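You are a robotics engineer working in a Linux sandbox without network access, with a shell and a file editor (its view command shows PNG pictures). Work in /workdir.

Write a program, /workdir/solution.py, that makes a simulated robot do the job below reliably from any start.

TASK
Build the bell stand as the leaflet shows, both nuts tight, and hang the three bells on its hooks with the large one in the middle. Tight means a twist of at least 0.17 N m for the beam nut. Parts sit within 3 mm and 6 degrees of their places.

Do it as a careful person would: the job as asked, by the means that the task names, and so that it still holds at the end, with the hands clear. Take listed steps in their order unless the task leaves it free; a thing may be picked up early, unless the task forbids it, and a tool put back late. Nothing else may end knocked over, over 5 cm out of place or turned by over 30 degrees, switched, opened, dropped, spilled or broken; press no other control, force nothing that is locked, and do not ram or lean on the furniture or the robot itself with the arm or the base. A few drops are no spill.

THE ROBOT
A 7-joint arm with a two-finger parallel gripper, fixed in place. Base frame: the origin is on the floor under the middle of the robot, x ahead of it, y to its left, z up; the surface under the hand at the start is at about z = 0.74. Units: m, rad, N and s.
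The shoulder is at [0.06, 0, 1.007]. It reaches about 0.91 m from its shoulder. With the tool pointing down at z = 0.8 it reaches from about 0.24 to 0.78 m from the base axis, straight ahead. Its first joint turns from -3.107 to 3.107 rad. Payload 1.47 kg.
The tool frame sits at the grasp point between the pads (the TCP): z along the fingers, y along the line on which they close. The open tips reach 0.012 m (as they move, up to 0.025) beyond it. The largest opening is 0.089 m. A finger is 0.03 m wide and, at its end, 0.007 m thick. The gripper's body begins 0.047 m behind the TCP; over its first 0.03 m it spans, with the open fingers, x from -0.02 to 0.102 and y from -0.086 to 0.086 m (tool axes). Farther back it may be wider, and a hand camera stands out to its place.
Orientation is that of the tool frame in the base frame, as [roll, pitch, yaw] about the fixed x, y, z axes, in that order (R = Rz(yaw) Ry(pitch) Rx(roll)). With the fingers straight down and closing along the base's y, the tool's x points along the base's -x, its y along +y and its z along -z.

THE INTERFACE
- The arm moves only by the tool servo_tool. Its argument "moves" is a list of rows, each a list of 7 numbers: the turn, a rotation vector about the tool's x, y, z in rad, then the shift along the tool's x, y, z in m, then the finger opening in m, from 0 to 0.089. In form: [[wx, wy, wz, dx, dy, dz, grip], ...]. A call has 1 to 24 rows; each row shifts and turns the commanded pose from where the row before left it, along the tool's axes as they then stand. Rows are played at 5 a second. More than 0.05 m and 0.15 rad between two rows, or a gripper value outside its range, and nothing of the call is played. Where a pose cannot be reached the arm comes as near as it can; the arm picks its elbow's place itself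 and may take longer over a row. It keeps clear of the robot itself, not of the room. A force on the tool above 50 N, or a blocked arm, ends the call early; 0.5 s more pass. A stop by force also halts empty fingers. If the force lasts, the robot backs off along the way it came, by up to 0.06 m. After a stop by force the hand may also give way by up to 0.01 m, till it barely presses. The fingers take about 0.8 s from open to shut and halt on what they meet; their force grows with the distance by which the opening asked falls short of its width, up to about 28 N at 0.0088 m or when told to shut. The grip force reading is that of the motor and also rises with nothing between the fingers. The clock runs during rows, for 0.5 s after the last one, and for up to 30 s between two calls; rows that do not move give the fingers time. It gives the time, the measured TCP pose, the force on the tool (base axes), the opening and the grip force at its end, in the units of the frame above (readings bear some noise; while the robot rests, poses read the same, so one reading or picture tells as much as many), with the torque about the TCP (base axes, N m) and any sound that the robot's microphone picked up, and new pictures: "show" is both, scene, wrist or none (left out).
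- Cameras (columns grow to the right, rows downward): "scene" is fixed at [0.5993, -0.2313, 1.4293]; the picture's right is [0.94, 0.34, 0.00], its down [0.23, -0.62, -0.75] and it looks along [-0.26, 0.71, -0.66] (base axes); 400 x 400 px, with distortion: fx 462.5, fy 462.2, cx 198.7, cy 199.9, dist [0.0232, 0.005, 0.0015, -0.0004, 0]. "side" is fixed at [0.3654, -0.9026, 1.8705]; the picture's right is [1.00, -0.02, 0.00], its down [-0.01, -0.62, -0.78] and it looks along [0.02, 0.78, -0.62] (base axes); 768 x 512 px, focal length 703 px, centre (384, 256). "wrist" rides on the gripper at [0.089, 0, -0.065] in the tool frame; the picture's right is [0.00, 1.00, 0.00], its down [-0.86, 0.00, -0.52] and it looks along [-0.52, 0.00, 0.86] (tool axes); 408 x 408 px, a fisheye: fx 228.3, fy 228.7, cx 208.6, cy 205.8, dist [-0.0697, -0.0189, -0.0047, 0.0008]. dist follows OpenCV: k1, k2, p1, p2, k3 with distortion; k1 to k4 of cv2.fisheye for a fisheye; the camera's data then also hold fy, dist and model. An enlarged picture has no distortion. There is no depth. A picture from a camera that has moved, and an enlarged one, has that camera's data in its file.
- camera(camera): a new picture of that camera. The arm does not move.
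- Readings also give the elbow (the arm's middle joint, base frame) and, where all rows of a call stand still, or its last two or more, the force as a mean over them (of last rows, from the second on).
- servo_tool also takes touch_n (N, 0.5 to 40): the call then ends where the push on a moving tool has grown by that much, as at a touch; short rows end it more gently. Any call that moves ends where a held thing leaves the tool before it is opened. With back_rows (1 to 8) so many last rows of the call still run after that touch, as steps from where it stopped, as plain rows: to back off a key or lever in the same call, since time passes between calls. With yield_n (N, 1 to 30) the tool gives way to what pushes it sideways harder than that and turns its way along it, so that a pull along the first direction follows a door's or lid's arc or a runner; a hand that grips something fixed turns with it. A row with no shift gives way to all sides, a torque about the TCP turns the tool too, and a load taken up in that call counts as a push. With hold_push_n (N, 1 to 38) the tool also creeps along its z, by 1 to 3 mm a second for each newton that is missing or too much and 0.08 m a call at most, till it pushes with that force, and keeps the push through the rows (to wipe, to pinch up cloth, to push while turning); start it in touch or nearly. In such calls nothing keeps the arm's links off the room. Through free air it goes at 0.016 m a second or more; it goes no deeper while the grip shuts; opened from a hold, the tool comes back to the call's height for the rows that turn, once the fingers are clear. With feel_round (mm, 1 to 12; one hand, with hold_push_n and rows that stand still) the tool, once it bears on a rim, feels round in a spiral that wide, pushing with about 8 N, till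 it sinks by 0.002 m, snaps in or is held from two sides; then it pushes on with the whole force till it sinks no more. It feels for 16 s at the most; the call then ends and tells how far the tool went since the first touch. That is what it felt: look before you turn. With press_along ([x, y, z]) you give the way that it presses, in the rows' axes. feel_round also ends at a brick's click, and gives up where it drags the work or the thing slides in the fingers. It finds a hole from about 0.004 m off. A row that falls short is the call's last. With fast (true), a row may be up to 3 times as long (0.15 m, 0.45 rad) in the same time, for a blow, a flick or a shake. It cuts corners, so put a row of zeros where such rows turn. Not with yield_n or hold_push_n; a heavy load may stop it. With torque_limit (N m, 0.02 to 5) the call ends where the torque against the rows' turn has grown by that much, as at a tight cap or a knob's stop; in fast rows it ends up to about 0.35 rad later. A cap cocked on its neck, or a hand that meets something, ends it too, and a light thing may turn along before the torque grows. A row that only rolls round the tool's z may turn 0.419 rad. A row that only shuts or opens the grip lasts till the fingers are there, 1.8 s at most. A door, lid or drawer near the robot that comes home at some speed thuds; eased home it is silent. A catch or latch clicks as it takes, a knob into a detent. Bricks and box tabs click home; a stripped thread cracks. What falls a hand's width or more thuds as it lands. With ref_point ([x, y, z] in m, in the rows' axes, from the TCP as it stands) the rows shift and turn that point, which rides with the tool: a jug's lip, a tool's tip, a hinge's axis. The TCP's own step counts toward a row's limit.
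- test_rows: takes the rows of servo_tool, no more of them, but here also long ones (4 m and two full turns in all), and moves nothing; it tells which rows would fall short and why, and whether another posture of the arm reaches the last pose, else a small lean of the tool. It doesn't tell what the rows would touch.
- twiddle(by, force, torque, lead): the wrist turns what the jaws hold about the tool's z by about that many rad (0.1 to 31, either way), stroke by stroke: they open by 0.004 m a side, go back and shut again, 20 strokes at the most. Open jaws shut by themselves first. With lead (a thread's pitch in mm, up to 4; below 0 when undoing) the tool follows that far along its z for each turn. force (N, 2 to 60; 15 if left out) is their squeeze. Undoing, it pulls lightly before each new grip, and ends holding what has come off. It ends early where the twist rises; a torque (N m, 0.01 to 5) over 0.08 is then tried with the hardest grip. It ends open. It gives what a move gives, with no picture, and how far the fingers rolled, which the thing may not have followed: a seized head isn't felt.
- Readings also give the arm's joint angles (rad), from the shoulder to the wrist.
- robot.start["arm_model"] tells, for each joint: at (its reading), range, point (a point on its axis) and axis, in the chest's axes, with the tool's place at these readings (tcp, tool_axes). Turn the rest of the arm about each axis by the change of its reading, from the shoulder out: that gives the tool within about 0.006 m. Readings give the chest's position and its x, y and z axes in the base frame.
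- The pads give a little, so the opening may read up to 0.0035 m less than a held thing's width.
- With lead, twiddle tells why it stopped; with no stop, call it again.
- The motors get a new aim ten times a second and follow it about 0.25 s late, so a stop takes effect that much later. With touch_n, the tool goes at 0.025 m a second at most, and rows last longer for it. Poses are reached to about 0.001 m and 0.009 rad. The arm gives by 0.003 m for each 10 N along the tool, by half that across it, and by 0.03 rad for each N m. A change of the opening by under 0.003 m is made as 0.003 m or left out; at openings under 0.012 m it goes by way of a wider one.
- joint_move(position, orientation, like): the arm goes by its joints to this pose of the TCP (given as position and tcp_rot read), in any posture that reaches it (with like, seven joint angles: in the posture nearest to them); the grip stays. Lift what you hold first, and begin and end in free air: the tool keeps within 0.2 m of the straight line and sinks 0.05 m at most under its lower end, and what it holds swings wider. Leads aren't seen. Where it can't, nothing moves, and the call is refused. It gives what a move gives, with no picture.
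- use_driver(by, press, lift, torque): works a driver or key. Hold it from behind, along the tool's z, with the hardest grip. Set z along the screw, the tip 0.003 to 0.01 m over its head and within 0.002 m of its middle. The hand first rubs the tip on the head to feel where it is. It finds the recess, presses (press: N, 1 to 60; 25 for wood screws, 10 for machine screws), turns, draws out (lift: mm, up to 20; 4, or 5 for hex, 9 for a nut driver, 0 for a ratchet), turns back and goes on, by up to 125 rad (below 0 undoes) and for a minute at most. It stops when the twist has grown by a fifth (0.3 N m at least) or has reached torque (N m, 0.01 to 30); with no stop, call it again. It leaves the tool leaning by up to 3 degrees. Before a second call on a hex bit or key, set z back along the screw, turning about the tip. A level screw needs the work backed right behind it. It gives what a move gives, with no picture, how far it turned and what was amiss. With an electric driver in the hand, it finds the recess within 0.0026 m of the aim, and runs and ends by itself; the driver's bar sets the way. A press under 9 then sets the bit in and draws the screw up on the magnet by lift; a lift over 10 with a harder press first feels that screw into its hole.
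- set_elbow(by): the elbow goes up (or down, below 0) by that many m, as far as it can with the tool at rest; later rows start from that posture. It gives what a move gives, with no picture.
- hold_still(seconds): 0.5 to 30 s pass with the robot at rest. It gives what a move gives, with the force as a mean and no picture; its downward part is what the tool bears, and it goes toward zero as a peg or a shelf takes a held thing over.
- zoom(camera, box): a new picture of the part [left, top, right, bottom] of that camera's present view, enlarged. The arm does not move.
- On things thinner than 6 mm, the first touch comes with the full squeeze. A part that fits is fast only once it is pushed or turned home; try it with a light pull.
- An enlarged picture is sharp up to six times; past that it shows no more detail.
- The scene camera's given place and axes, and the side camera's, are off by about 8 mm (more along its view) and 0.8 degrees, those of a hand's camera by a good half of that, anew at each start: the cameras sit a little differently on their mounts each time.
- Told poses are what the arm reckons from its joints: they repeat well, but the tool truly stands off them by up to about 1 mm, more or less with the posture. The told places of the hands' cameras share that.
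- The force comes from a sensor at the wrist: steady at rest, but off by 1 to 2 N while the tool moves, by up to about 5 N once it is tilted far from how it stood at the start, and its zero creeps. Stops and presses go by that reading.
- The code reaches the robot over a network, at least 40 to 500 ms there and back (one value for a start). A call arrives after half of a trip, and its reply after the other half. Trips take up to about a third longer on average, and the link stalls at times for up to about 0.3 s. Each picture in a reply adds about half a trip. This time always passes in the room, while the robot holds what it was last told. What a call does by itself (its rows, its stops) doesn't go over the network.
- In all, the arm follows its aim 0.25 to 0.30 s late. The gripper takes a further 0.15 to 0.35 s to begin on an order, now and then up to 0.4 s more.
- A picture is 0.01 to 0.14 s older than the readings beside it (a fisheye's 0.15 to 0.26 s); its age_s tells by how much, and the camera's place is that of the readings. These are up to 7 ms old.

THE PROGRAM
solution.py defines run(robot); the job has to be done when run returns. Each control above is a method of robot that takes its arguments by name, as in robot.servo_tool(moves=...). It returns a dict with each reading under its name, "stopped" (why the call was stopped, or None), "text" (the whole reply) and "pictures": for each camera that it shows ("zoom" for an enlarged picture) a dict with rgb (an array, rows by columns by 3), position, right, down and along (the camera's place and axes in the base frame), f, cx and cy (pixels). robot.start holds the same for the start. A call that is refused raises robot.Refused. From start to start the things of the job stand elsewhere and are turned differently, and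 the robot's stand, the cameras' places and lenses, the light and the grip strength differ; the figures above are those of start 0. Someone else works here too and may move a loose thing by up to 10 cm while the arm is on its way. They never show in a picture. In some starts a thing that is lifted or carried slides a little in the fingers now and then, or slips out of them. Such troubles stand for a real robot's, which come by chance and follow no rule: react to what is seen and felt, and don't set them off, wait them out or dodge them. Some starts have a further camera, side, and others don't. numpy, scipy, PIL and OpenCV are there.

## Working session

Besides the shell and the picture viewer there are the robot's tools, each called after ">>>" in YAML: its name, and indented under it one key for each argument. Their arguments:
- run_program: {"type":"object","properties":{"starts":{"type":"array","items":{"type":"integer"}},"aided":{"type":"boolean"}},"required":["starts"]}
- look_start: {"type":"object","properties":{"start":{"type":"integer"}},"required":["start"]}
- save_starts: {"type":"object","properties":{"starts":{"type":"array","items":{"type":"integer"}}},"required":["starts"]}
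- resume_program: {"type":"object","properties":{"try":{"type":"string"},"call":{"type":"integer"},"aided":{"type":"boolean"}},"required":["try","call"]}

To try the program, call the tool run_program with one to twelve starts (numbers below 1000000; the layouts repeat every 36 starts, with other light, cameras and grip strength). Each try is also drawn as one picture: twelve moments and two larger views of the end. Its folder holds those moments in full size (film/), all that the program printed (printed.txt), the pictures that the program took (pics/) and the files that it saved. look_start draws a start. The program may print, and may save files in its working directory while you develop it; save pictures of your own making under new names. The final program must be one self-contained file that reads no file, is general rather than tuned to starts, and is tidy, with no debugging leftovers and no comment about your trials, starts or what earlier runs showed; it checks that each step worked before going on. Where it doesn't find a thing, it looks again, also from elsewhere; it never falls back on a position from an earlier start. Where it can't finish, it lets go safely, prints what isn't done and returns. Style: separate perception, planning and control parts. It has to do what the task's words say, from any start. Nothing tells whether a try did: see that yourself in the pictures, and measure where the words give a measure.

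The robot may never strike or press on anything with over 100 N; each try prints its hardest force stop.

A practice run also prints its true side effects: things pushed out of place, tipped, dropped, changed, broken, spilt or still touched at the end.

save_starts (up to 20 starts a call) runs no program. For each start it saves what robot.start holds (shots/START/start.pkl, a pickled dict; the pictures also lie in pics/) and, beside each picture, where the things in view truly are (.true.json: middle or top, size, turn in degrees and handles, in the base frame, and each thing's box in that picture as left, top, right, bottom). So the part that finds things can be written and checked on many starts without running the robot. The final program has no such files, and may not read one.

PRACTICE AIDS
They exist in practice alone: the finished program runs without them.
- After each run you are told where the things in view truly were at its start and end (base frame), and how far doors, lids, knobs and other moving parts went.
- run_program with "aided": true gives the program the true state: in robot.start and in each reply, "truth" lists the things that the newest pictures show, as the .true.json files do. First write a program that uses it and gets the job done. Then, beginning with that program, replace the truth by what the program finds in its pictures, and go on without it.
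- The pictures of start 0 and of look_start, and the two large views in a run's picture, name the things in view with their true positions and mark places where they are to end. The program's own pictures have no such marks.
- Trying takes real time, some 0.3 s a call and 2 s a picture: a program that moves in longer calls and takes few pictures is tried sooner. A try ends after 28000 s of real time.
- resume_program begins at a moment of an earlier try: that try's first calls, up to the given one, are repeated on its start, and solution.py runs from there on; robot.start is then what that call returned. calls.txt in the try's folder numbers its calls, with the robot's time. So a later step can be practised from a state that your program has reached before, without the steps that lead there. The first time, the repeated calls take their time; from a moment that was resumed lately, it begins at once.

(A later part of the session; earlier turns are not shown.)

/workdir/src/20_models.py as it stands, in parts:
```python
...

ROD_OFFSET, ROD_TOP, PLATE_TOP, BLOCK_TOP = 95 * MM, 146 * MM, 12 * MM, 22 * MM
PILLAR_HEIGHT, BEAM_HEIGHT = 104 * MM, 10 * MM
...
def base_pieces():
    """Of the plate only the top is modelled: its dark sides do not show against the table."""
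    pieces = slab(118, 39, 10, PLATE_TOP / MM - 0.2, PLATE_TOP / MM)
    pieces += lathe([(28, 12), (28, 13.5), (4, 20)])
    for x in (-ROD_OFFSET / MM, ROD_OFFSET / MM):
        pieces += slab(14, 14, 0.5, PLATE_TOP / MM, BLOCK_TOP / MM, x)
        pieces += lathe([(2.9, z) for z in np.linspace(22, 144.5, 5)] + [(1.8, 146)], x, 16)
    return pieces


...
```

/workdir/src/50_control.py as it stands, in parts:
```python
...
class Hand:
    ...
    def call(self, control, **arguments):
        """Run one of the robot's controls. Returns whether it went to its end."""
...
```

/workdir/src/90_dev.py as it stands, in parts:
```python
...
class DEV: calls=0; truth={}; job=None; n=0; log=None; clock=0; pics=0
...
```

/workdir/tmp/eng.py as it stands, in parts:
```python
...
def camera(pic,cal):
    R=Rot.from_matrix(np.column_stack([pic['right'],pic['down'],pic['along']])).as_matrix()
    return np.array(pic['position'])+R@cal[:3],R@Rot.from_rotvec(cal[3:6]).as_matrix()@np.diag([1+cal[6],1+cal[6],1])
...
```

```bash
cd /workdir && cat src/50_control.py src/60_job.py src/90_dev.py tools/build.py tools/load.py tools/kin.py
```

```text
# ======================================================================================
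# Control
# ======================================================================================

class Hand:
    """Moves the tool and the fingers, and keeps their latest readings."""

    def __init__(self, robot):
        self.robot, self.reading = robot, robot.start
        self.aim, self.opening = self.pose, OPEN  # what the arm and the fingers were last told
        self.settled = True

    @property
    def pose(self):
        return frame(Rotation.from_euler("xyz", self.reading["tcp_rot"]).as_matrix(),
                     self.reading["position"])

    @property
    def joints(self):
        return np.array(self.reading["joint angles"])

    @property
    def width(self):
        return self.reading["gripper_width"]

    def call(self, control, **arguments):
        """Run one of the robot's controls. Returns whether it went to its end."""
        try:
            self.reading = getattr(self.robot, control)(**arguments)
        except self.robot.Refused as refusal:
            raise Trouble(f"{control} was refused: {refusal}") from None
        self.settled = control == "hold_still"
        if self.reading["stopped"]:
            self.aim = self.pose
        return not self.reading["stopped"]

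    def settle(self):
        if not self.settled:
            self.call("hold_still", seconds=0.5)

    def line(self, stops, pace=0.02, **guard):
        """Go straight from stop to stop, by pace a row. Returns whether nothing ended that early."""
        poses = list(straight_way([self.aim, *stops], pace, min(6 * pace, 0.14)))
        steps = [inverse(a) @ b for a, b in zip(poses, poses[1:])]
        rows = [[*Rotation.from_matrix(step[:3, :3]).as_rotvec().tolist(), *step[:3, 3].tolist(),
                 self.opening] for step in steps]
        for first in range(0, len(rows), 24):
            self.aim = poses[min(first + 24, len(rows))]
            if not self.call("servo_tool", moves=rows[first:first + 24], **guard):
                return False
        return True

    def feel(self, stops, force=4.0):
        """Go slowly through some stops. Returns whether that was done with no touch."""
        return self.line(stops, 5 * MM, touch_n=force)

    def trim(self, tool, points):
        """Take out what the arm misses a pose by sideways, as it shows at some points of the tool."""
        for _ in range(3):
            self.settle()
            misses = apply(tool, points) - apply(self.pose, points)
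            if np.linalg.norm(misses[:, :2], axis=1).max() < 0.45 * MM:
                break
            self.line([tool @ inverse(self.pose) @ self.aim])

    def swing(self, tool, joints):
        """Go by the joints to a pose, in the given posture."""
        self.aim = tool
        orientation = Rotation.from_matrix(tool[:3, :3]).as_euler("xyz")
        return self.call("joint_move", position=tool[:3, 3].tolist(), orientation=orientation.tolist(),
                         like=joints.tolist())

    def fingers(self, opening):
        if opening != self.opening:
            self.opening = float(opening)
            self.call("servo_tool", moves=[[0, 0, 0, 0, 0, 0, self.opening]] * 3)
# ======================================================================================
# The job
# ======================================================================================

class Job:
    """Goes through the leaflet's steps, and checks each before it begins the next."""

    def __init__(self, robot):
        self.scene, self.hand, self.arm = Scene(), Hand(robot), Arm(robot.start)
        self.eyes, self.planner = Eyes(robot, self.hand, self.scene), Planner(self.scene, self.arm)

    # ---- getting about

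    def travel(self, tool, opening=None):
        """Go to a pose in free air on a clear path; an empty hand arrives so far open."""
        hand = self.hand
        if not self.scene.held and opening is not None and opening < hand.opening:
            hand.fingers(opening)
        postures = np.array(self.planner.path(hand.joints, tool, round(max(hand.width, opening or 0), 3)))
        for pose, joints in zip([*self.arm.forward(postures)[0][:-1], tool], postures):
            if not hand.swing(pose, joints):
                raise Trouble(f"the arm stopped on its way: {hand.reading['stopped']}")
        if not self.scene.held and opening is not None:
            hand.fingers(opening)

    def lookouts(self, bearings):
        """Go from pose to pose high over the table, for a wide view on each bearing."""
        for bearing in bearings:
            tool = hand_pose(self.arm.shoulder + 0.47 * heading(bearing) + 0.075 * Z, bearing, 28 * DEG)
            joints = self.arm.solve([tool])[0][0]
            if self.scene.leaflet is not None:
                self.travel(tool, OPEN)
            else:
                for posture in np.linspace(self.hand.joints, joints, 2 + int(abs(joints[0] - self.hand.joints[0]) / 1.2))[1:]:
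                    self.hand.swing(self.arm.forward(posture[None])[0][0], posture)
            yield

    # ---- finding the things

    def survey(self):
        """Find the leaflet and the base, calibrate the camera on the base, and find the parts."""
        hand, eyes, scene = self.hand, self.eyes, self.scene
        hand.line([shift(max(scene.table + 0.35 - hand.pose[2, 3], 0) * Z) @ hand.pose], 0.04)
        views = [eyes.view() for _ in self.lookouts(np.array([85, 55, 25, -5]) * DEG)]
        if not eyes.size_up(views):
            raise Trouble("the leaflet or the base was not found")
        base = scene.first("base")
        options = self.planner.viewpoints(base.centre - 0.03 * Z, 0.33, hand.joints)
        chosen = options[:1]
        while len(chosen) < 6:
            chosen.append(max(options, key=lambda tool: min(
                np.linalg.norm(turn_between(tool, other) * (2, 2, 1)) for other in chosen)))
        closer = []
        for tool in sorted(chosen, key=lambda tool: self.arm.solve([tool])[0][0, 6]):
            self.travel(tool)
            closer.append(eyes.view(base.points[::10], 0.02))
        if not eyes.calibrate(closer):
            raise Trouble("the camera could not be calibrated")
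        scene.leaflet = find_leaflet(views, scene.table)
        scene.wall = find_wall(views, scene.leaflet)
        self.search()
        scene.mark_ground()

    def search(self):
        """Look over the table till every part is found."""
        for _ in self.lookouts(np.array([-5, 25, 55, 85, 105, 70, 40, 10, -30]) * DEG):
            self.eyes.scan()
            if not self.scene.missing():
                return

    # ---- handling a part

    def come_to(self, seats):
        """Bring the hand before the part to take next, and measure that part from there."""
        scene, kinds = self.scene, {seat.kind for seat in seats}
        for _ in range(5):
            if scene.missing():
                self.search()
            parts = [part for part in scene.loose() if part.kind in kinds]
            if not parts:
                raise Trouble(f"no {seats[0].kind} was found")
            part, move = self.planner.next_move(parts, seats, self.hand.joints)
            before = part.pose
            self.travel(before @ inverse(move.grasp.grip) @ BACK_OFF, move.grasp.opening)
            self.eyes.scan()
            if part in scene.parts and not self.eyes.locate(part):
                scene.parts.remove(part)
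                self.eyes.scan()
            if (part in scene.parts and not scene.missing() and near(before, part.pose, 12 * MM, 15 * DEG)
                    and self.planner.pick_room(part, move.grasp, Room(scene, self.arm, part)) > -1 * MM):
                return part, move
        raise Trouble(f"the hand did not get to a {seats[0].kind}")

    def pick(self, part, grasp):
        hand, scene = self.hand, self.scene
        tool = part.pose @ inverse(grasp.grip)
        hand.line([tool @ blend(np.eye(4), BACK_OFF, 0.65)])
        if not hand.feel([tool]):
            raise Trouble(f"the hand met something on its way to the {part.kind}")
        hand.fingers(0.0)
        if not max(grasp.width - 6 * MM, 0.3 * MM) < hand.width < grasp.width + 3 * MM:
            raise Trouble(f"the fingers missed the {part.kind}")
        scene.held, scene.grip = part, grasp.grip

    def let_go(self, opening):
        """Open the fingers and back the hand off."""
        hand, scene = self.hand, self.scene
        scene.held.pose = hand.pose @ scene.grip
        scene.held = None
        hand.fingers(opening)
        away = hand.aim @ BACK_OFF
        hand.feel([blend(hand.aim, away, 0.5)], 6.0)
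        hand.line([away])

    def carry(self, part, move, seats):
        """Lift the part and bring it before its goal. Returns the move as it stands there."""
        scene, eyes, planner = self.scene, self.eyes, self.planner
        if not self.hand.line([LIFT @ self.hand.aim], 0.01) or not eyes.check_grip():
            raise Trouble(f"the {part.kind} is not in the hand")
        base = scene.first("base")
        for _ in range(4):
            move = move._replace(grasp=move.grasp._replace(grip=scene.grip))
            if planner.place_room(part, move, Room(scene, self.arm)) < -1 * MM:
                move = planner.onward(move.grasp, seats)
                if move is None:
                    raise Trouble(f"no place was found for the {part.kind}")
            before, hover = base.pose, planner.way_to_goal(part, move)[0]
            self.travel(hover)
            if not eyes.check_grip():
                raise Trouble(f"the {part.kind} is not in the hand")
            eyes.scan()
            if move.seat:
                if not eyes.locate(base):
                    raise Trouble("the base is not where it was")
                move = move._replace(goal=base.pose @ inverse(before) @ move.goal)
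            move = move._replace(grasp=move.grasp._replace(grip=scene.grip))
            if (planner.place_room(part, move, Room(scene, self.arm)) > -1 * MM
                    and near(hover, planner.way_to_goal(part, move)[0], 10 * MM, 8 * DEG)):
                return move
        raise Trouble(f"the {part.kind} did not get to its place")

    def put_down(self, part, move):
        tool = move.goal @ inverse(self.scene.grip)
        self.hand.line([shift(0.012 * Z) @ tool])
        self.hand.feel([shift(-0.7 * MM * Z) @ tool], 3.0)
        self.let_go(move.grasp.opening)
        part.pose = self.planner.at_rest(part.pose)
        if not self.eyes.locate(part, 10 * MM):
            self.scene.parts.remove(part)
            self.eyes.scan()

    def slide(self, part, move):
        tool = move.goal @ inverse(self.scene.grip)
        self.hand.line([shift(1 * MM * Z) @ pose for pose in (self.hand.aim, tool)] + [tool], 0.01)
        self.let_go(move.grasp.opening)
        if not self.eyes.locate(part, 15 * MM):
            self.scene.parts.remove(part)
            self.eyes.scan()

    def lower_on_rods(self, part, move):
        hand, stops = self.hand, self.planner.way_to_goal(part, move)
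        holes = [(x, 0, 0) for x in (-ROD_OFFSET, ROD_OFFSET)] if part.kind == "beam" else [(0, 0, 0)]
        entry = shift(-8 * MM * Z) @ stops[0]
        hand.line([stops[0], entry], 5 * MM)
        hand.trim(entry, apply(self.scene.grip, holes))
        hand.feel([shift(stops[-1][:3, 3] - entry[:3, 3] - 6 * MM * Z) @ hand.aim], 5.0)
        hand.settle()
        return (hand.pose @ self.scene.grip)[2, 3] - move.goal[2, 3]

    def fit_part(self, part, move):
        if part.kind in BELLS:
            stops = self.planner.way_to_goal(part, move)
            self.hand.line([stops[0], blend(stops[0], stops[1], 0.6)])
            print("hang", self.hand.feel(stops[1:], 3.0))
        else:
            print(part.kind, "short by", self.lower_on_rods(part, move))
        if part.kind == "nut":
            self.tighten(part, move)
        self.let_go(move.grasp.opening)
        part.seat, part.pose = move.seat, move.goal

    def tighten(self, part, move):
        raise SystemExit

    def advance(self, seats):
        """Make one move toward filling one of the seats."""
        part, move = self.come_to(seats)
        self.pick(part, move.grasp)
        if move.grasp.drag:
            return self.slide(part, move)
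        move = self.carry(part, move, [seat for seat in seats if seat.kind == part.kind])
        return self.fit_part(part, move) if move.seat else self.put_down(part, move)

    def open_seats(self):
        """The empty seats of the first step that is not done."""
        steps = ([seat for seat in step if not self.scene.in_seat(seat)] for step in STEPS)
        return next((seats for seats in steps if seats), [])

    def run(self):
        if self.scene.ground is None:
            self.survey()
        while seats := self.open_seats():
            self.advance(seats)


def run(robot):
    Job(robot).run()


# ---------------------------------------------------------------- development only
import os, pickle, time, traceback, glob
np.set_printoptions(suppress=True, linewidth=200, precision=4)
class DEV: calls=0; truth={}; job=None; n=0; log=None; clock=0; pics=0
def dlog(*a):
    DEV.log.write(f'[{DEV.calls} {DEV.clock:.0f}s] '+' '.join(str(x) for x in a)+'\n'); DEV.log.flush()
class Spy:
    def __init__(s, robot): s.r=robot; s.start=robot.start; s.Refused=robot.Refused
    def __getattr__(s, name):
        def f(**k):
            DEV.calls+=1
            try: r=getattr(s.r,name)(**k)
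            except s.r.Refused as e: dlog('REFUSED',name,e); raise
            for t in r.get('truth') or []: DEV.truth.setdefault(t['name'],[]); 
            if r.get('truth'): DEV.last=r['truth']
            if 'position' in r:
                DEV.clock=r['clock']
                extra=[l for l in r['text'].split('\n') if l.split(':')[0] not in ('clock','position','tcp_rot','contact_force','torque','gripper_width','grasp_force','joint angles','elbow','chest position','chest axes','mean force',"joints allow a turn about the tool's z of",'truth')]
                if name!='hold_still' or extra or DEV.job.scene.held:
                    dlog(' ',name,len(k.get('moves',[])) or '',{a:b for a,b in k.items() if a not in ('moves','position','orientation','like')} or '',r['position'],'F',r.get('mean force',r['contact_force']),'T',r['torque'],'w',r['gripper_width'],r['grasp_force'],'q',np.round(r['joint angles'],2).tolist() if name=='joint_move' or abs(r['joint angles'][2])>.3 else '',' | '.join(extra)[:400])
            else: DEV.pics+=1; DEV.pic=list(r['pictures'].values())[0] if r.get('pictures') else None
            return r
        return f
NAMES={'bell stand base':'base','hook beam':'beam','brass pillar':'pillar','beam nut':'nut'}
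def versus(kind,pose):
    c=apply(pose,SHAPES[kind].centre); ts=[t for t in getattr(DEV,'last',[]) if NAMES.get(t['name'],t['name'])==kind]
    me=f"{c.round(4).tolist()} yaw {np.degrees(azimuth(pose[:3,0] if pose[2,2]>.7 else pose[:3,2])):.1f} tilt {np.degrees(np.arccos(min(1,pose[2,2]))):.1f}"
    if not ts: return me
    t=min(ts,key=lambda t:np.linalg.norm(t['centre']-c)); return me+f" ERR {((c-t['centre'])*1e3).round(1).tolist()} true yaw {t['yaw']} tilt {t['tilt']}"
def dsave(tag,view,parts,matches=()):
    im=view.image[...,2::-1].clip(0,255).astype(np.uint8).copy()
    for p in parts:
        for u in outline(view,p.shape,p.pose)[1]: im[min(int(u[1]+.5),im.shape[0]-1),min(int(u[0]+.5),im.shape[1]-1)]=(255,160,0) if matches else (0,255,0)
    for m in matches:
        for u,o,w in zip(m.pixels-m.offsets[:,None]*m.normals,m.offsets,m.weights):
            im[int(u[1]+.5),int(u[0]+.5)]=(0,255,0) if abs(o)<max(1.3,view.focal/500) and w>.08 else (0,0,255)
    cv2.putText(im,f'{DEV.calls} {tag}',(3,14),0,.5,(0,255,255)); cv2.imwrite(f'dbg/{DEV.calls:04d}_{tag.replace(" ","")}.jpg',im,[1,93])
def state(job):
    sc=job.scene
    return dict(parts=[(p.kind,p.pose,tuple(p.seat) if p.seat else None) for p in sc.parts],held=sc.parts.index(sc.held) if sc.held in sc.parts else None,grip=sc.grip,table=sc.table,leaflet=sc.leaflet,wall=sc.wall,ground=None if sc.ground is None else sc.ground.__dict__,error=job.eyes.camera.error.copy(),tint=job.eyes.camera.tint,aim=job.hand.aim,opening=job.hand.opening,calls=DEV.calls,position=job.hand.reading['position'],clock=DEV.clock,joints=job.hand.joints,width=job.hand.width)
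def restore(scene,camera,s):
    scene.parts=[Part(k,p) for k,p,_ in s['parts']]
    for p,x in zip(scene.parts,s['parts']): p.seat=Seat(*x[2]) if x[2] else None
    scene.held=None if s['held'] is None else scene.parts[s['held']]
    scene.grip,scene.table,scene.leaflet,scene.wall=s['grip'],s['table'],s['leaflet'],s['wall']
    if s['ground']: scene.ground=Solid.__new__(Solid); scene.ground.__dict__.update(s['ground'])
    camera.error,camera.tint=s['error'],s['tint']
def patch(owner,name):
    def deco(f):
        g=globals()[name] if owner is None else getattr(owner,name)
        h=lambda *a,**k:f(g,*a,**k)
        if owner is None: globals()[name]=h
        else: setattr(owner,name,h)
    return deco
def install():
    @patch(Eyes,'view')
    def _(g,self,*a,**k):
        v=g(self,*a,**k); DEV.view=v
        if v is not None: pickle.dump((DEV.pic,v.opening,state(DEV.job)),open(f'dbg/{DEV.calls:04d}.pkl','wb'))
        return v
    @patch(None,'fit_pose')
    def _(g,sc,shape,prior,search):
        DEV.fit=g(sc,shape,prior,search); return DEV.fit
    @patch(None,'identify')
    def _(g,sc,point,kinds,*a):
        p=g(sc,point,kinds,*a); dsave('id '+(p.kind if p else 'none'),sc.view,[p] if p else [])
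        dlog('identify',point.round(3),p and (p.kind,versus(p.kind,p.pose),np.round(support([match_edges(sc,p.shape,p.pose,3)]),2))); return p
    @patch(Eyes,'fit')
    def _(g,self,part,*a,**k):
        was=part.pose; r=g(self,part,*a,**k)
        if DEV.view is not None:
            pose,m=DEV.fit; dsave('fit '+part.kind+(' BAD' if r is None else ''),DEV.view,[Part(part.kind,pose)],m)
            if part is self.scene.held: was=DEV.view.tool@self.scene.grip; d=DEV.view.tool[:3,:3].T
            else: d=np.eye(3)
            dlog('fit',part.kind,'held' if part is self.scene.held else '','BAD' if r is None else '',np.round(support(m),2),'moved',(d@(pose[:3,3]-was[:3,3])*1e3).round(1),np.degrees(d@turn_between(was,pose)).round(1),versus(part.kind,pose))
        return r
    @patch(Eyes,'scan')
    def _(g,self,*a,**k):
        was=list(self.scene.parts); views=[]; ov=self.view
        self.view=lambda *a,**k:(views.append(ov(*a,**k)),views[-1])[1]
        t=time.process_time(); r=g(self,*a,**k); del self.view
        dsave('scan',views[0],self.scene.parts); dlog('scan gone',[(p.kind,p.centre.round(3)) for p in was if p not in self.scene.parts],'missing',self.scene.missing(),f'{time.process_time()-t:.1f}s'); return r
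    @patch(Eyes,'calibrate')
    def _(g,self,views):
        r=g(self,views); b=self.scene.first('base')
        for k,v in enumerate(views): dsave(f'cal{k}',v,[b],[match_edges(Scenery(v,self.scene,b),b.shape,b.pose,3)])
        dlog('calibrated',r,(self.camera.error*1e3).round(1),self.scene.table,versus('base',b.pose),[np.round(support([match_edges(Scenery(v,self.scene,b),b.shape,b.pose,3)])[0],2).item() for v in views]); return r
    @patch(Planner,'next_move')
    def _(g,self,*a):
        t=time.process_time(); part,m=g(self,*a); lean=lambda t:round(np.degrees(np.arctan2(t[2,0],-t[2,2])))
        dlog('PLAN',part.kind,part.centre.round(3),'drag' if m.grasp.drag else '','lean',lean(part.pose@inverse(m.grasp.grip)),'->',m.seat.name if m.seat else m.goal[:3,3].round(3),'lean',lean(m.goal@inverse(m.grasp.grip)),f'cost {m.cost:.1f} {time.process_time()-t:.1f}s'); return part,m
    @patch(Job,'advance')
    def _(g,self,seats):
        pickle.dump(state(self),open(f'dbg/state_{DEV.calls:04d}.pkl','wb')); dlog('ADVANCE',[s.name for s in seats])
        if STOP and seats[0].kind==STOP: raise SystemExit
        try: return g(self,seats)
        except Trouble as e: dlog('TROUBLE',e); raise
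    @patch(Trouble,'__init__')
    def _(g,self,*a): dlog('raise',*a); g(self,*a)
def run(robot):
    os.makedirs('dbg',exist_ok=True); DEV.log=open('log.txt','w'); install(); spy=Spy(robot)
    if RESUME:
        now=robot.start; spy.start=pickle.load(open(f'/workdir/runs/{RESUME[0]}/dbg/start.pkl','rb')); DEV.calls=RESUME[1]
    pickle.dump(spy.start,open('dbg/start.pkl','wb')); job=DEV.job=Job(spy)
    if RESUME:
        s=pickle.load(open(f'/workdir/runs/{RESUME[0]}/dbg/state_{RESUME[1]:04d}.pkl','rb')); restore(job.scene,job.eyes.camera,s)
        job.hand.reading=robot.hold_still(seconds=0.5); DEV.calls+=1; job.hand.aim,job.hand.opening=s['aim'],s['opening']
    try: (EXPERIMENT or Job.run)(job)
    except SystemExit: pass
    except Exception: print(traceback.format_exc()[-700:])
    pickle.dump(state(job),open(f'dbg/state_{DEV.calls:04d}.pkl','wb')); dlog('END',f'cpu {time.process_time():.0f}s pics {DEV.pics}')
import glob,sys,os
# build.py [dev] [resume=RUN:CALL] [stop=KIND] [exp=FILE]
a=dict((x.split('=')+[1])[:2] for x in sys.argv[1:])
s='\n\n'.join(open(f).read() for f in sorted(glob.glob('/workdir/src/[1-8]*.py')))
if a:
    r=a.get('resume'); s+=f"\nRESUME={(r.split(':')[0],int(r.split(':')[1])) if r else None}\nSTOP={a.get('stop')!r}\nEXPERIMENT=None\n"+open('/workdir/src/90_dev.py').read()
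    if 'exp' in a: s+=open(a['exp']).read()
compile(s,'solution.py','exec'); open('/workdir/solution.py','w').write(s); print(len(s.split('\n')),'lines')
import glob, pickle, sys, os, time, json
for f in sorted(glob.glob('/workdir/src/[1-8]*.py')): exec(compile(open(f).read(),f,'exec'))
np.set_printoptions(suppress=True,linewidth=200,precision=4)
def overlay(view,parts,colour=(0,255,0),im=None):
    if im is None: im=view.image[...,2::-1].clip(0,255).astype(np.uint8).copy()
    for p in parts:
        for u in outline(view,p.shape,p.pose)[1]: im[int(u[1]+.5),int(u[0]+.5)]=colour
    return im
def sheet(ims,cols,path='/workdir/tmp/a.png',size=None):
    if size: ims=[cv2.resize(i,(size,int(size*i.shape[0]/i.shape[1])),interpolation=cv2.INTER_AREA) for i in ims]
    h=max(i.shape[0] for i in ims); w=max(i.shape[1] for i in ims)
    ims=[np.pad(i,((0,h-i.shape[0]),(0,w-i.shape[1]),(0,0))) for i in ims]; ims+=[ims[0]*0]*(-len(ims)%cols)
    cv2.imwrite(path,np.vstack([np.hstack(ims[i:i+cols]) for i in range(0,len(ims),cols)]))
# kinematic dry run of the planner on the saved layouts
exec(open('/workdir/tools/load.py').read())
def truth_part(t):
    n=t['name']; kind={'bell stand base':'base','hook beam':'beam','brass pillar':'pillar','beam nut':'nut'}.get(n,n)
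    if kind not in SHAPES: return None
    sh=SHAPES[kind]; R=spin(t['yaw']*DEG*Z)@spin(t['tilt']*DEG*(Y if NUTY else X))
    return Part(kind,shift(np.array(t['centre'])-apply(R,sh.centre))@R)
NUTY=True
def layout(s):
    st=pickle.load(open(f'/workdir/shots/{s}/start.pkl','rb')); things={}
    for f in glob.glob(f'/workdir/shots/{s}/pics/*.true.json'):
        for t in json.load(open(f))['things']: things[(t['name'],tuple(t['centre']))]=t
    sc=Scene(); sc.parts=[p for p in map(truth_part,things.values()) if p]
    for p in sc.parts: p.pose=shift((0.74-p.bottom)*Z)@p.pose
    lf=[t for t in things.values() if 'leaflet' in t['name']]
    if not lf and s<36: lf=[t for f in glob.glob(f'/workdir/shots/{s+36}/pics/*.true.json') for t in json.load(open(f))['things'] if 'leaflet' in t['name']]
    if not lf and s==5: lf=[x for l in pickle.load(open('/workdir/runs/008_start5/log.pkl','rb')) for x in l['truth'] if 'leaflet' in x['name']]
    if lf: a=(lf[0]['yaw']+90)*DEG; c=np.array(lf[0]['centre'])*(1,1,0)
    else:
        bells=np.mean([p.centre for p in sc.parts if p.kind in BELLS],0)
        if bells[1]>0.15: a=45*DEG; c=np.array([0.52,0.57,0])
        else: a=0; c=np.array([0.68,0.1,0])
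        d=max((p.points@heading(a))[np.abs((p.points-c)@heading(a+np.pi/2))<0.23].max(initial=0) for p in sc.parts)+0.02+0.0965
        c=c+heading(a)*max(0,d-c@heading(a))
    sc.leaflet=shift(c+0.74*Z)@spin(a*Z)@shift(-0.0965*X); sc.mark_ground()
    sc.wall=sc.leaflet@shift(X*max(0.193+0.04*(s==1),0.012+max(apply(inverse(sc.leaflet),p.points)[:,0].max() for p in sc.parts)))
    return st,sc
def dry(st,sc,verbose=True):
    arm=Arm(st); pl=Planner(sc,arm); q=arm.home.copy(); out=[]; T=time.time()
    for step in STEPS:
        while True:
            seats=[x for x in step if not sc.in_seat(x)]
            if not seats: break
            parts=[p for p in sc.loose() if p.kind in {x.kind for x in seats}]
            t=time.time()
            try:
                part,mv=pl.next_move(parts,seats,q); tool=part.pose@inverse(mv.grasp.grip)
                n1=len(pl.path(q,tool@BACK_OFF,mv.grasp.opening)); stops=pl.way_to_goal(part,mv); n2=0
                if not mv.grasp.drag:
                    sc.held,sc.grip=part,mv.grasp.grip
                    n2=len(pl.path(arm.solve([LIFT@tool])[0][0],stops[0],round(mv.grasp.width,3))); sc.held=None
            except Trouble as e:
                out.append(f'!!!FAIL {seats[0].kind} {e}'); return out,time.time()-T
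            lean=lambda t:round(np.degrees(np.arctan2(t[2,0],-t[2,2])))
            out.append(f"{part.kind[:2]}{'D' if mv.grasp.drag else ''}{lean(tool)}>{'S' if mv.seat else 'T'}{lean(stops[-1])}({mv.cost:.1f},{n1}{n2},{time.time()-t:.0f}s)")
            part.pose=mv.goal if mv.seat else pl.at_rest(mv.goal); part.seat=mv.seat; q=arm.solve([stops[-1]@BACK_OFF])[0][0]
            if len(out)>20: return out+['!!!LOOP'],0
    return out,time.time()-T
if __name__=='__main__':
    for s in map(int,sys.argv[1:]):
        st,sc=layout(s); o,t=dry(st,sc); print(s,' '.join(o),round(t),flush=True)
```

```bash
cd /workdir && ls runs runs/011_start4 && grep -v "^\[[0-9]* [0-9]*s\]   " runs/011_start4/log.txt | cut -c1-230 | head -90; tail -12 runs/011_start4/log.txt | cut -c1-260; tail -3 runs/011_start4/calls.txt | cut -c1-200
```

```text
runs:
001_start0
004_start0
005_start0
006_start8
007_start1
007_start11
007_start12
007_start15
007_start16
007_start5
008_start1
008_start11
008_start12
008_start15
008_start5
009_start10
011_start4

runs/011_start4:
calls.txt
dbg
film
film.png
log.txt
pics
printed.txt
solution.py
[13 18s] identify [0.468 0.557 0.76 ] None
[13 18s] identify [0.475 0.546 0.76 ] None
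[13 18s] identify [0.463 0.561 0.76 ] None
[13 18s] identify [0.506 0.196 0.76 ] ('base', '[0.5044, 0.1965, 0.8141] yaw 93.5 tilt 0.0 ERR [-2.6, -6.5, 1.1] true yaw -86.0 tilt 0', array([  0.99, 190.  ]))
[31 48s] calibrated True [-2.2 -4.3 -7.9  2.5 -7.6 -1.5  3. ] 0.7396019948629202 [0.5067, 0.2028, 0.8185] yaw 93.6 tilt 0.1 ERR [-0.3, -0.2, 5.5] true yaw -86.0 tilt 0 [1.0, 0.95, 0.94, 0.98, 0.99, 0.96]
[35 55s] identify [0.476 0.523 0.76 ] None
[36 55s] identify [0.348 0.45  0.76 ] ('pillar', '[0.3664, 0.4076, 0.7915] yaw 0.0 tilt 0.0 ERR [2.4, 2.6, -0.5] true yaw 93.0 tilt 0', array([  0.9, 170. ]))
[37 55s] identify [0.593 0.524 0.76 ] None
[38 55s] identify [ 0.511 -0.045  0.76 ] ('large bell', '[0.5077, -0.0453, 0.7745] yaw -0.4 tilt 0.0 ERR [0.7, 0.7, -0.5] true yaw -18.0 tilt 0', array([  1., 378.]))
[39 55s] identify [0.504 0.385 0.76 ] ('nut', '[0.5004, 0.3912, 0.7519] yaw -28.5 tilt 92.0 ERR [3.4, 0.2, -0.1] true yaw -30.0 tilt 93', array([  0.83, 115.  ]))
[39 55s] scan gone [] missing ['pillar', 'beam', 'nut', 'small bell'] 4.1s
[43 66s] identify [0.476 0.561 0.76 ] ('beam', '[0.4876, 0.5706, 0.7615] yaw 84.0 tilt 0.0 ERR [1.6, 1.6, -0.5] true yaw 84.0 tilt 0', array([  0.97, 327.  ]))
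[44 66s] identify [0.596 0.541 0.76 ] ('pillar', '[0.5902, 0.5122, 0.7915] yaw 0.0 tilt 0.0 ERR [2.2, 0.2, -0.5] true yaw 91.0 tilt 0', array([  0.87, 256.  ]))
[45 66s] identify [0.393 0.306 0.76 ] ('small bell', '[0.388, 0.3081, 0.769] yaw 122.7 tilt 0.0 ERR [1.0, 1.1, -1.0] true yaw -58.0 tilt 0', array([  1., 329.]))
[46 66s] identify [0.395 0.155 0.76 ] ('small bell', '[0.3889, 0.1525, 0.769] yaw 22.6 tilt 0.0 ERR [-0.1, 1.5, -1.0] true yaw -158.0 tilt 0', array([  0.95, 335.  ]))
[47 66s] identify [0.395 0.661 0.76 ] ('nut', '[0.3889, 0.6666, 0.7517] yaw -132.8 tilt 92.0 ERR [2.9, 1.6, -0.3] true yaw -131.0 tilt 93', array([  0.95, 134.  ]))
[47 66s] scan gone [] missing [] 2.4s
[47 66s] ADVANCE ['first pillar', 'second pillar']
[47 66s] PLAN pillar [0.366 0.408 0.792]  lean 0 -> first pillar lean 0 cost 1.3 0.2s
[51 78s] scan gone [] missing [] 0.1s
[52 78s] fit pillar   [  0.96 263.  ] moved [-2.2 -2.3 -0.1] [-0.  -0.1 -0. ] [0.3641, 0.4054, 0.7914] yaw 0.0 tilt 0.1 ERR [0.1, 0.4, -0.6] true yaw 93.0 tilt 0
[58 89s] fit pillar held  [  0.94 208.  ] moved [ 0.1  0.6 -0.1] [-0.3  0.2  0. ] [0.3642, 0.4054, 0.8253] yaw -0.1 tilt 0.4 ERR [-0.8, -0.6, -0.7] true yaw 93.0 tilt 0
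[62 96s] fit pillar held  [  0.96 200.5 ] moved [0.4 0.  0.2] [0.  0.4 0.2] [0.5126, 0.1088, 0.9483] yaw -11.8 tilt 0.9 ERR [-0.4, -0.2, -1.7] true yaw 81.0 tilt 0
[63 96s] scan gone [] missing [] 0.1s
[64 96s] fit base   [  0.99 188.  ] moved [ 0.8 -0.7  0. ] [-0.1  0.   0. ] [0.5076, 0.2022, 0.8185] yaw 93.6 tilt 0.0 ERR [0.6, -0.8, 5.5] true yaw -86.0 tilt 0
[72 116s] ADVANCE ['second pillar']
[72 116s] PLAN pillar [0.59  0.512 0.792]  lean 15 -> second pillar lean 15 cost 2.1 0.1s
[75 120s] scan gone [] missing [] 0.1s
[76 120s] fit pillar   [  0.94 262.  ] moved [-2.1 -0.2 -0.3] [-0.   0.1  0. ] [0.5882, 0.512, 0.7912] yaw -0.0 tilt 0.1 ERR [0.2, 0.0, -0.8] true yaw 91.0 tilt 0
[82 132s] fit pillar held  [  0.89 180.  ] moved [-0.1 -0.1  0.2] [ 0.1 -0.1 -0.1] [0.5883, 0.5119, 0.8258] yaw 0.1 tilt 0.2 ERR [-0.7, -0.1, -1.2] true yaw 91.0 tilt 0
[86 138s] fit pillar held  [  0.89 103.9 ] moved [ 0.2 -0.  -0. ] [ 0.  -0.  -0.1] [0.5016, 0.2969, 0.9494] yaw 63.6 tilt 0.1 ERR [-0.4, -0.1, -0.6] true yaw 155.0 tilt 1
[87 138s] scan gone [] missing [] 0.1s
[88 138s] fit base   [ 1. 95.] moved [-1.8  0.9 -0. ] [ 0.   0.  -0.1] [0.5058, 0.2031, 0.8185] yaw 93.5 tilt 0.0 ERR [-1.2, 0.1, 5.5] true yaw -86.0 tilt 0
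[96 158s] ADVANCE ['beam']
[96 158s] PLAN beam [0.488 0.571 0.762]  lean 0 -> beam lean 0 cost 1.6 0.1s
[101 165s] scan gone [] missing [] 0.1s
[102 165s] fit beam   [  0.98 340.  ] moved [-1.4 -1.4  0.4] [ 0.  -0.  -0.1] [0.4862, 0.5691, 0.7619] yaw 83.9 tilt 0.0 ERR [0.2, 0.1, -0.1] true yaw 84.0 tilt 0
[108 176s] fit beam held  [  1. 216.] moved [ 0.2  0.2 -0.1] [0.  0.3 0.3] [0.4861, 0.5691, 0.7965] yaw 83.5 tilt 0.3 ERR [-0.9, 0.1, -0.5] true yaw 84.0 tilt 0
[112 183s] fit beam held  [  0.89 110.1 ] moved [-0.   0.   0.3] [-0.  -0.1  0. ] [0.4898, 0.2016, 0.9193] yaw -86.3 tilt 0.1 ERR [-0.2, -0.4, -0.7] true yaw -86.0 tilt 0
[113 183s] scan gone [] missing [] 0.1s
[114 183s] fit base   [  1. 134.] moved [ 0.7 -0.4  0. ] [-0.   0.   0.1] [0.5065, 0.2028, 0.8186] yaw 93.6 tilt 0.0 ERR [-0.5, -0.2, 5.6] true yaw -86.0 tilt 0
[126 204s] ADVANCE ['first nut', 'second nut']
[126 204s] PLAN nut [0.389 0.667 0.752]  lean 45 -> [0.439 0.517 0.74 ] lean -47 cost 5.4 0.5s
[130 210s] scan gone [] missing [] 0.1s
[131 210s] fit nut   [  0.96 226.  ] moved [-3.2 -1.3  0.2] [ 0.1 -0.1  1.8] [0.3861, 0.665, 0.7518] yaw -131.0 tilt 92.2 ERR [0.1, -0.0, -0.2] true yaw -131.0 tilt 93
[137 221s] fit nut held  [  0.97 154.  ] moved [ 0.2 -0.1  0.6] [ 0.1  0.2 -0.4] [0.3866, 0.6649, 0.7865] yaw -130.7 tilt 92.5 ERR [-0.4, -0.1, -0.5] true yaw -120.0 tilt 93
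[141 228s] fit nut held BAD [  0.59 147.  ] moved [ 0.4  0.1 -0.1] [-0.1  0.9  0.3] [0.4393, 0.516, 0.7913] yaw 137.0 tilt 1.3 ERR [-0.7, -0.0, -0.7] true yaw -44.0 tilt 1
[142 228s] fit nut held  [  0.94 148.  ] moved [ 0.5  0.1 -0.1] [-0.1  0.9  0. ] [0.4393, 0.5159, 0.7913] yaw 137.2 tilt 1.3 ERR [-0.7, -0.1, -0.7] true yaw -44.0 tilt 1
[143 228s] scan gone [] missing [] 0.1s
[150 241s] fit nut   [  0.98 213.  ] moved [ 0.5 -1.1 -0.1] [-0.  0.  0.] [0.4399, 0.516, 0.7565] yaw 137.2 tilt 0.0 ERR [-0.1, -1.0, -0.5] true yaw -44.0 tilt 0
[150 241s] ADVANCE ['first nut', 'second nut']
[150 241s] PLAN nut [0.44  0.516 0.757]  lean 0 -> first nut lean 0 cost 1.9 0.1s
[153 245s] scan gone [] missing [] 0.1s
[154 245s] fit nut   [  0.91 404.  ] moved [-0.1  0.8 -0.3] [ 0. -0.  0.] [0.4399, 0.5168, 0.7562] yaw 137.2 tilt 0.0 ERR [-0.1, -0.2, -0.8] true yaw -44.0 tilt 0
[160 256s] fit nut held  [  0.94 210.  ] moved [-0.3  0.1  0.4] [-0.1 -0.2 -0. ] [0.4401, 0.5165, 0.791] yaw 137.1 tilt 0.2 ERR [0.1, 0.5, -0.0] true yaw -44.0 tilt 0
[164 262s] fit nut held  [  0.78 200.  ] moved [ 0.7 -0.1 -0.8] [ 0.2 -0.3 -0.1] [0.5136, 0.108, 0.9152] yaw 93.5 tilt 0.2 ERR [0.6, -0.0, 0.2] true yaw -87.0 tilt 0
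[165 262s] scan gone [] missing [] 0.1s
[166 262s] fit base   [  0.86 123.  ] moved [ 1.1 -0.2 -0.1] [ 0.  0. -0.] [0.5076, 0.2025, 0.8185] yaw 93.6 tilt 0.0 ERR [0.6, -0.5, 5.5] true yaw -86.0 tilt 0
[174 274s] END cpu 15s pics 53
[164 262s] fit nut held  [  0.78 200.  ] moved [ 0.7 -0.1 -0.8] [ 0.2 -0.3 -0.1] [0.5136, 0.108, 0.9152] yaw 93.5 tilt 0.2 ERR [0.6, -0.0, 0.2] true yaw -87.0 tilt 0
[165 262s] scan gone [] missing [] 0.1s
[166 262s] fit base   [  0.86 123.  ] moved [ 1.1 -0.2 -0.1] [ 0.  0. -0.] [0.5076, 0.2025, 0.8185] yaw 93.6 tilt 0.0 ERR [0.6, -0.5, 5.5] true yaw -86.0 tilt 0
[167 265s]   servo_tool 3  [0.5133, 0.1083, 0.9171] F [0.5, 0.9, -0.9] T [-0.14, 0.08, 0.01] w 0.0248 27.3 q  
[168 266s]   hold_still  {'seconds': 0.5} [0.5133, 0.1083, 0.9173] F [0.58, 0.92, -0.91] T [-0.15, 0.06, 0.0] w 0.0248 28.5 q  
[169 268s]   servo_tool 1  [0.5128, 0.1067, 0.9158] F [0.6, 0.8, -1.1] T [-0.12, 0.08, 0.0] w 0.0248 27.8 q  
[170 269s]   hold_still  {'seconds': 0.5} [0.5129, 0.1068, 0.916] F [0.54, 0.88, -1.09] T [-0.12, 0.08, 0.0] w 0.0248 28.0 q  
[171 270s]   servo_tool 1  [0.5129, 0.1082, 0.9169] F [0.7, 1.0, -0.9] T [-0.14, 0.09, 0.0] w 0.0248 27.7 q  
[172 271s]   hold_still  {'seconds': 0.5} [0.513, 0.1081, 0.9168] F [0.69, 0.91, -0.97] T [-0.14, 0.09, 0.0] w 0.0248 27.6 q  
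[173 273s]   servo_tool 5 {'touch_n': 5.0} [0.513, 0.1082, 0.9112] F [1.2, 0.9, -0.2] T [-0.1, 0.09, 0.01] w 0.0248 28.1 q  stopped in row 3: the force on the tool changed by as much as was asked; the commanded pose now lies on the row's line, as far along as 
[174 274s]   hold_still  {'seconds': 0.5} [0.513, 0.1082, 0.9112] F [1.2, 0.87, -0.26] T [-0.12, 0.11, 0.02] w 0.0248 27.1 q  
[174 274s] END cpu 15s pics 53
172 271.4 s hold_still
173 273.0 s servo_tool
174 274.4 s hold_still
```

```bash
cd /workdir && sed -i 's/146 \* MM, 12 \* MM, 22 \* MM/146 * MM, 12 * MM, 24 * MM/; s/np.linspace(22, 144.5, 5)/np.linspace(24, 144.5, 5)/' src/20_models.py && cat > tmp/e1.py <<'E'

def EXPERIMENT(job):
    h=job.hand; r=h.robot
    def show(tag):
        p=r.camera(camera='wrist')
        ts=[t for t in DEV.last if 'nut' in t['name'] or 'base' in t['name']]
        print(tag,[(t['name'],t['centre'],t['yaw'],t['tilt']) for t in ts if abs(t['centre'][1]-.15)<.1], [ {k:v for k,v in t.items() if k not in('name','centre','yaw','tilt','box','size')} for t in ts if 'nut' in t['name']])
    show('before')
    for k in range(4):
        h.call('twiddle',by=12.0,torque=0.25,lead=1.25)
        print(h.reading['text'][:1500] if k==0 else '\n'.join(l for l in h.reading['text'].split('\n') if l.split(':')[0] not in ('elbow','chest position','chest axes','truth')))
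        show('after')
        if h.reading['stopped']: break
E
python3 tools/build.py dev resume=011_start4:174 exp=tmp/e1.py
```

```text
1875 lines
```

>>> resume_program:
  try: "011_start4"
  call: 174
  aided: true

```text
start 4: the program ran to its end; ended at 459 s after 10 calls; force stops 0; side effects: none; picture: runs/012_start4/film.png
truly, at the start (base frame, m): bell stand base middle [0.507, 0.203, 0.813], turned -86.0 degrees; hook beam middle [0.486, 0.569, 0.762], turned 84.0 degrees; brass pillar middle [0.364, 0.405, 0.792], turned 93.0 degrees; brass pillar middle [0.588, 0.512, 0.792], turned 91.0 degrees; small bell middle [0.387, 0.307, 0.77], turned -58.0 degrees; large bell middle [0.507, -0.046, 0.775], turned -18.0 degrees; small bell middle [0.389, 0.151, 0.77], turned -158.0 degrees; beam nut middle [0.386, 0.665, 0.752], turned -131.0 degrees; beam nut middle [0.497, 0.391, 0.752], turned -30.0 degrees; bell stand leaflet middle [0.695, 0.185, 0.873], turned -89.0 degrees
truly, at the end (base frame, m): bell stand base middle [0.507, 0.203, 0.813], turned -86.0 degrees; hook beam middle [0.491, 0.202, 0.89], turned -86.0 degrees; brass pillar middle [0.512, 0.108, 0.816], turned 82.0 degrees; brass pillar middle [0.5, 0.297, 0.816], turned 155.0 degrees; small bell middle [0.387, 0.307, 0.77], turned -58.0 degrees; large bell middle [0.507, -0.046, 0.775], turned -18.0 degrees; small bell middle [0.389, 0.151, 0.77], turned -158.0 degrees; beam nut middle [0.513, 0.108, 0.894], turned -113.0 degrees; beam nut middle [0.497, 0.391, 0.752], turned -30.0 degrees; bell stand leaflet middle [0.695, 0.185, 0.873], turned -89.0 degrees
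before [('bell stand base', [0.507, 0.203, 0.813], -86.0, 0), ('beam nut', [0.513, 0.108, 0.9], -87.0, 0)] [{'foot_top_z': [0.884, 0.917]}, {'foot_top_z': [0.739, 0.766]}]
clock: 326.9
position: [0.512, 0.1075, 0.9084]
tcp_rot: [3.14, -0.017, 0.578]
contact_force: [0.8, 0.9, -0.1]
mean force: [0.78, 0.9, -0.15]
torque: [-0.12, 0.12, -0.01]
gripper_width: 0.0381
grasp_force: 0.0
joint angles: [0.164, 0.04, 0.068, 2.175, 0.002, 0.909, -0.346]
elbow: [0.1229, 0.014, 1.298]
chest position: [0.0001, 0.0, 1.0069]
chest axes: [[1.0, 0.0, 0.0], [0.0, 1.0, 0.0], [0.0, 0.0, 1.0]]
fingers rolled: 12.008
strokes: 6
after [('bell stand base', [0.507, 0.203, 0.813], -86.0, 0), ('beam nut', [0.513, 0.108, 0.899], -54.0, 0)] [{'foot_top_z': [0.882, 0.915]}, {'foot_top_z': [0.739, 0.766]}]
clock: 370.1
position: [0.5125, 0.1079, 0.9061]
tcp_rot: [-3.128, 0.016, -2.003]
contact_force: [0.7, 0.7, -0.2]
mean force: [0.69, 0.79, -0.22]
torque: [-0.1, 0.11, 0.0]
gripper_width: 0.0381
grasp_force: 0.1
joint angles: [0.187, 0.042, 0.047, 2.182, 0.002, 0.897, 2.236]
fingers rolled: 12.008
strokes: 5
after [('bell stand base', [0.507, 0.203, 0.813], -86.0, 0), ('beam nut', [0.513, 0.108, 0.897], -21.0, 0)] [{'foot_top_z': [0.88, 0.913]}, {'foot_top_z': [0.739, 0.766]}]
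clock: 421.1
position: [0.5123, 0.1079, 0.9039]
tcp_rot: [-3.114, -0.003, -1.44]
contact_force: [0.4, 0.9, -0.1]
mean force: [0.54, 0.97, -0.03]
torque: [-0.13, 0.06, 0.0]
gripper_width: 0.0381
grasp_force: 0.0
joint angles: [0.166, 0.04, 0.072, 2.192, -0.012, 0.881, 1.684]
fingers rolled: 12.008
strokes: 5
after [('bell stand base', [0.507, 0.203, 0.813], -86.0, 0), ('beam nut', [0.513, 0.108, 0.895], 15.0, 0)] [{'foot_top_z': [0.878, 0.911]}, {'foot_top_z': [0.739, 0.766]}]
clock: 458.4
position: [0.5125, 0.108, 0.9035]
tcp_rot: [3.135, -0.031, 0.506]
contact_force: [0.5, 1.0, 0.0]
mean force: [0.42, 0.89, -0.06]
torque: [-0.16, 0.08, 0.0]
gripper_width: 0.0381
grasp_force: 0.1
joint angles: [0.122, 0.04, 0.113, 2.196, -0.003, 0.874, -0.269]
fingers rolled: 2.688
strokes: 4
stopped: the twist at the wrist rose to the torque asked for
after [('bell stand base', [0.507, 0.203, 0.813], -86.0, 0), ('beam nut', [0.513, 0.108, 0.894], -113.0, 0)] [{'foot_top_z': [0.878, 0.911]}, {'foot_top_z': [0.739, 0.766]}]
```

```bash
cd /workdir && tail -12 runs/012_start4/calls.txt; ls runs/012_start4/dbg; cat > tmp/e1.py <<'E'

def EXPERIMENT(job):
    h=job.hand; r=h.robot
    def show(tag):
        p=r.camera(camera='wrist')
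        ts=[t for t in DEV.last if 'nut' in t['name'] or 'base' in t['name']]
        print(tag,[(t['name'],t['centre'],t['yaw'],t['tilt']) for t in ts if abs(t['centre'][1]-.15)<.1])
    h.opening=0.0
    h.aim=h.pose
    h.call('servo_tool',moves=[[0]*7]*4)
    print('shut',h.width,h.reading['torque'],h.reading['contact_force'])
    for k in range(8):
        h.call('servo_tool',moves=[[0,0,0.02,0,0,0,0],[0]*7,[0]*7])
        print(h.reading['tcp_rot'],h.reading['torque'],h.reading['contact_force'])
    show('pushed')
    for k in range(16):
        h.call('servo_tool',moves=[[0,0,-0.02,0,0,0,0],[0]*7,[0]*7])
        print(h.reading['tcp_rot'],h.reading['torque'],h.reading['contact_force'])
    show('undone')
    for tq in (0.25,0.35,0.5,0.8,1.2):
        h.call('twiddle',by=2.0,torque=tq,lead=1.0)
        print(tq,[l for l in h.reading['text'].split('\n') if l.split(':')[0] not in ('elbow','chest position','chest axes','truth','joint angles','clock','mean force','grasp_force','gripper_width')])
        show('after')
E
python3 tools/build.py dev resume=012_start4:184 exp=tmp/e1.py
```

```text
173 273.0 s servo_tool
174 274.4 s hold_still
175 275.8 s hold_still
176 276.2 s camera
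177 326.9 s twiddle
178 327.3 s camera
179 370.1 s twiddle
180 370.5 s camera
181 421.1 s twiddle
182 421.5 s camera
183 458.4 s twiddle
184 458.8 s camera
start.pkl
state_0184.pkl
1885 lines
```

>>> resume_program:
  try: "012_start4"
  call: 184
  aided: true

```text
start 4: the program ran to its end; ended at 587 s after 38 calls; force stops 0; side effects: none; picture: runs/013_start4/film.png
truly, at the start (base frame, m): bell stand base middle [0.507, 0.203, 0.813], turned -86.0 degrees; hook beam middle [0.486, 0.569, 0.762], turned 84.0 degrees; brass pillar middle [0.364, 0.405, 0.792], turned 93.0 degrees; brass pillar middle [0.588, 0.512, 0.792], turned 91.0 degrees; small bell middle [0.387, 0.307, 0.77], turned -58.0 degrees; large bell middle [0.507, -0.046, 0.775], turned -18.0 degrees; small bell middle [0.389, 0.151, 0.77], turned -158.0 degrees; beam nut middle [0.386, 0.665, 0.752], turned -131.0 degrees; beam nut middle [0.497, 0.391, 0.752], turned -30.0 degrees; bell stand leaflet middle [0.695, 0.185, 0.873], turned -89.0 degrees
truly, at the end (base frame, m): bell stand base middle [0.507, 0.203, 0.813], turned -86.0 degrees; hook beam middle [0.491, 0.202, 0.89], turned -86.0 degrees; brass pillar middle [0.512, 0.108, 0.816], turned 82.0 degrees; brass pillar middle [0.5, 0.297, 0.816], turned 155.0 degrees; small bell middle [0.387, 0.307, 0.77], turned -58.0 degrees; large bell middle [0.507, -0.046, 0.775], turned -18.0 degrees; small bell middle [0.389, 0.151, 0.77], turned -158.0 degrees; beam nut middle [0.513, 0.108, 0.894], turned -117.0 degrees; beam nut middle [0.497, 0.391, 0.752], turned -30.0 degrees; bell stand leaflet middle [0.695, 0.185, 0.873], turned -89.0 degrees
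0.39] [-0.17, 0.06, -0.06] [0.3, 1.1, 0.1]
[3.141, -0.031, 0.405] [-0.1, 0.06, -0.07] [0.5, 1.0, -0.1]
[3.138, -0.035, 0.428] [-0.07, 0.05, -0.03] [0.5, 0.8, 0.4]
[3.138, -0.035, 0.444] [-0.18, 0.08, -0.08] [0.5, 1.1, 0.1]
[3.138, -0.031, 0.469] [-0.2, 0.08, -0.07] [0.8, 1.4, 0.1]
[3.138, -0.031, 0.487] [-0.07, 0.11, -0.06] [0.6, 1.0, 0.1]
[3.138, -0.031, 0.503] [-0.14, 0.12, -0.03] [0.6, 1.0, 0.4]
[3.135, -0.03, 0.529] [-0.03, 0.21, 0.01] [0.4, 0.7, 1.5]
[3.135, -0.031, 0.545] [-0.01, 0.13, -0.1] [0.7, 0.8, 0.1]
[3.137, -0.031, 0.567] [-0.15, 0.09, -0.09] [0.5, 0.8, 0.0]
[3.133, -0.033, 0.586] [-0.18, 0.05, -0.13] [0.6, 0.9, 1.0]
[3.133, -0.028, 0.606] [-0.21, 0.08, -0.1] [0.8, 1.2, 0.1]
[3.135, -0.028, 0.628] [-0.08, 0.1, -0.18] [0.7, 1.0, 0.2]
[3.13, -0.03, 0.644] [-0.14, 0.06, -0.15] [0.7, 0.9, 0.6]
[3.131, -0.033, 0.667] [-0.11, 0.11, -0.09] [2.9, 2.6, -0.1]
undone [('bell stand base', [0.507, 0.203, 0.813], -86.0, 0), ('beam nut', [0.513, 0.108, 0.894], -113.0, 0)]
0.25 ['position: [0.5128, 0.1082, 0.9032]', 'tcp_rot: [3.134, -0.032, 0.518]', 'contact_force: [0.4, 0.9, 0.0]', 'torque: [-0.14, 0.06, 0.0]', 'fingers rolled: 0.017', 'strokes: 2', 'stopped: the twist at the wrist rose to the torque asked for']
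after [('bell stand base', [0.507, 0.203, 0.813], -86.0, 0), ('beam nut', [0.513, 0.108, 0.894], -114.0, 0)]
0.35 ['position: [0.5121, 0.1081, 0.903]', 'tcp_rot: [-3.107, 0.009, -1.482]', 'contact_force: [0.7, 0.7, 0.2]', 'torque: [-0.11, 0.1, 0.01]', 'fingers rolled: 2.007', 'strokes: 2']
after [('bell stand base', [0.507, 0.203, 0.813], -86.0, 0), ('beam nut', [0.513, 0.108, 0.894], -115.0, 0)]
0.5 ['position: [0.512, 0.1088, 0.9033]', 'tcp_rot: [-3.109, 0.002, -1.363]', 'contact_force: [0.6, 0.7, 0.1]', 'torque: [-0.1, 0.09, 0.01]', 'fingers rolled: 2.007', 'strokes: 3']
after [('bell stand base', [0.507, 0.203, 0.813], -86.0, 0), ('beam nut', [0.513, 0.108, 0.894], -116.0, 0)]
0.8 ['position: [0.5127, 0.1083, 0.9031]', 'tcp_rot: [-3.124, 0.019, -2.3]', 'contact_force: [0.5, 0.5, 0.0]', 'torque: [-0.07, 0.07, 0.01]', 'fingers rolled: 2.007', 'strokes: 2']
after [('bell stand base', [0.507, 0.203, 0.813], -86.0, 0), ('beam nut', [0.513, 0.108, 0.894], -117.0, 0)]
1.2 ['position: [0.5119, 0.1074, 0.9036]', 'tcp_rot: [-3.124, 0.01, -2.19]', 'contact_force: [0.6, 0.7, 0.1]', 'torque: [-0.1, 0.1, 0.01]', 'fingers rolled: 2.007', 'strokes: 2']
after [('bell stand base', [0.507, 0.203, 0.813], -86.0, 0), ('beam nut', [0.513, 0.108, 0.894], -117.0, 0)]
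```

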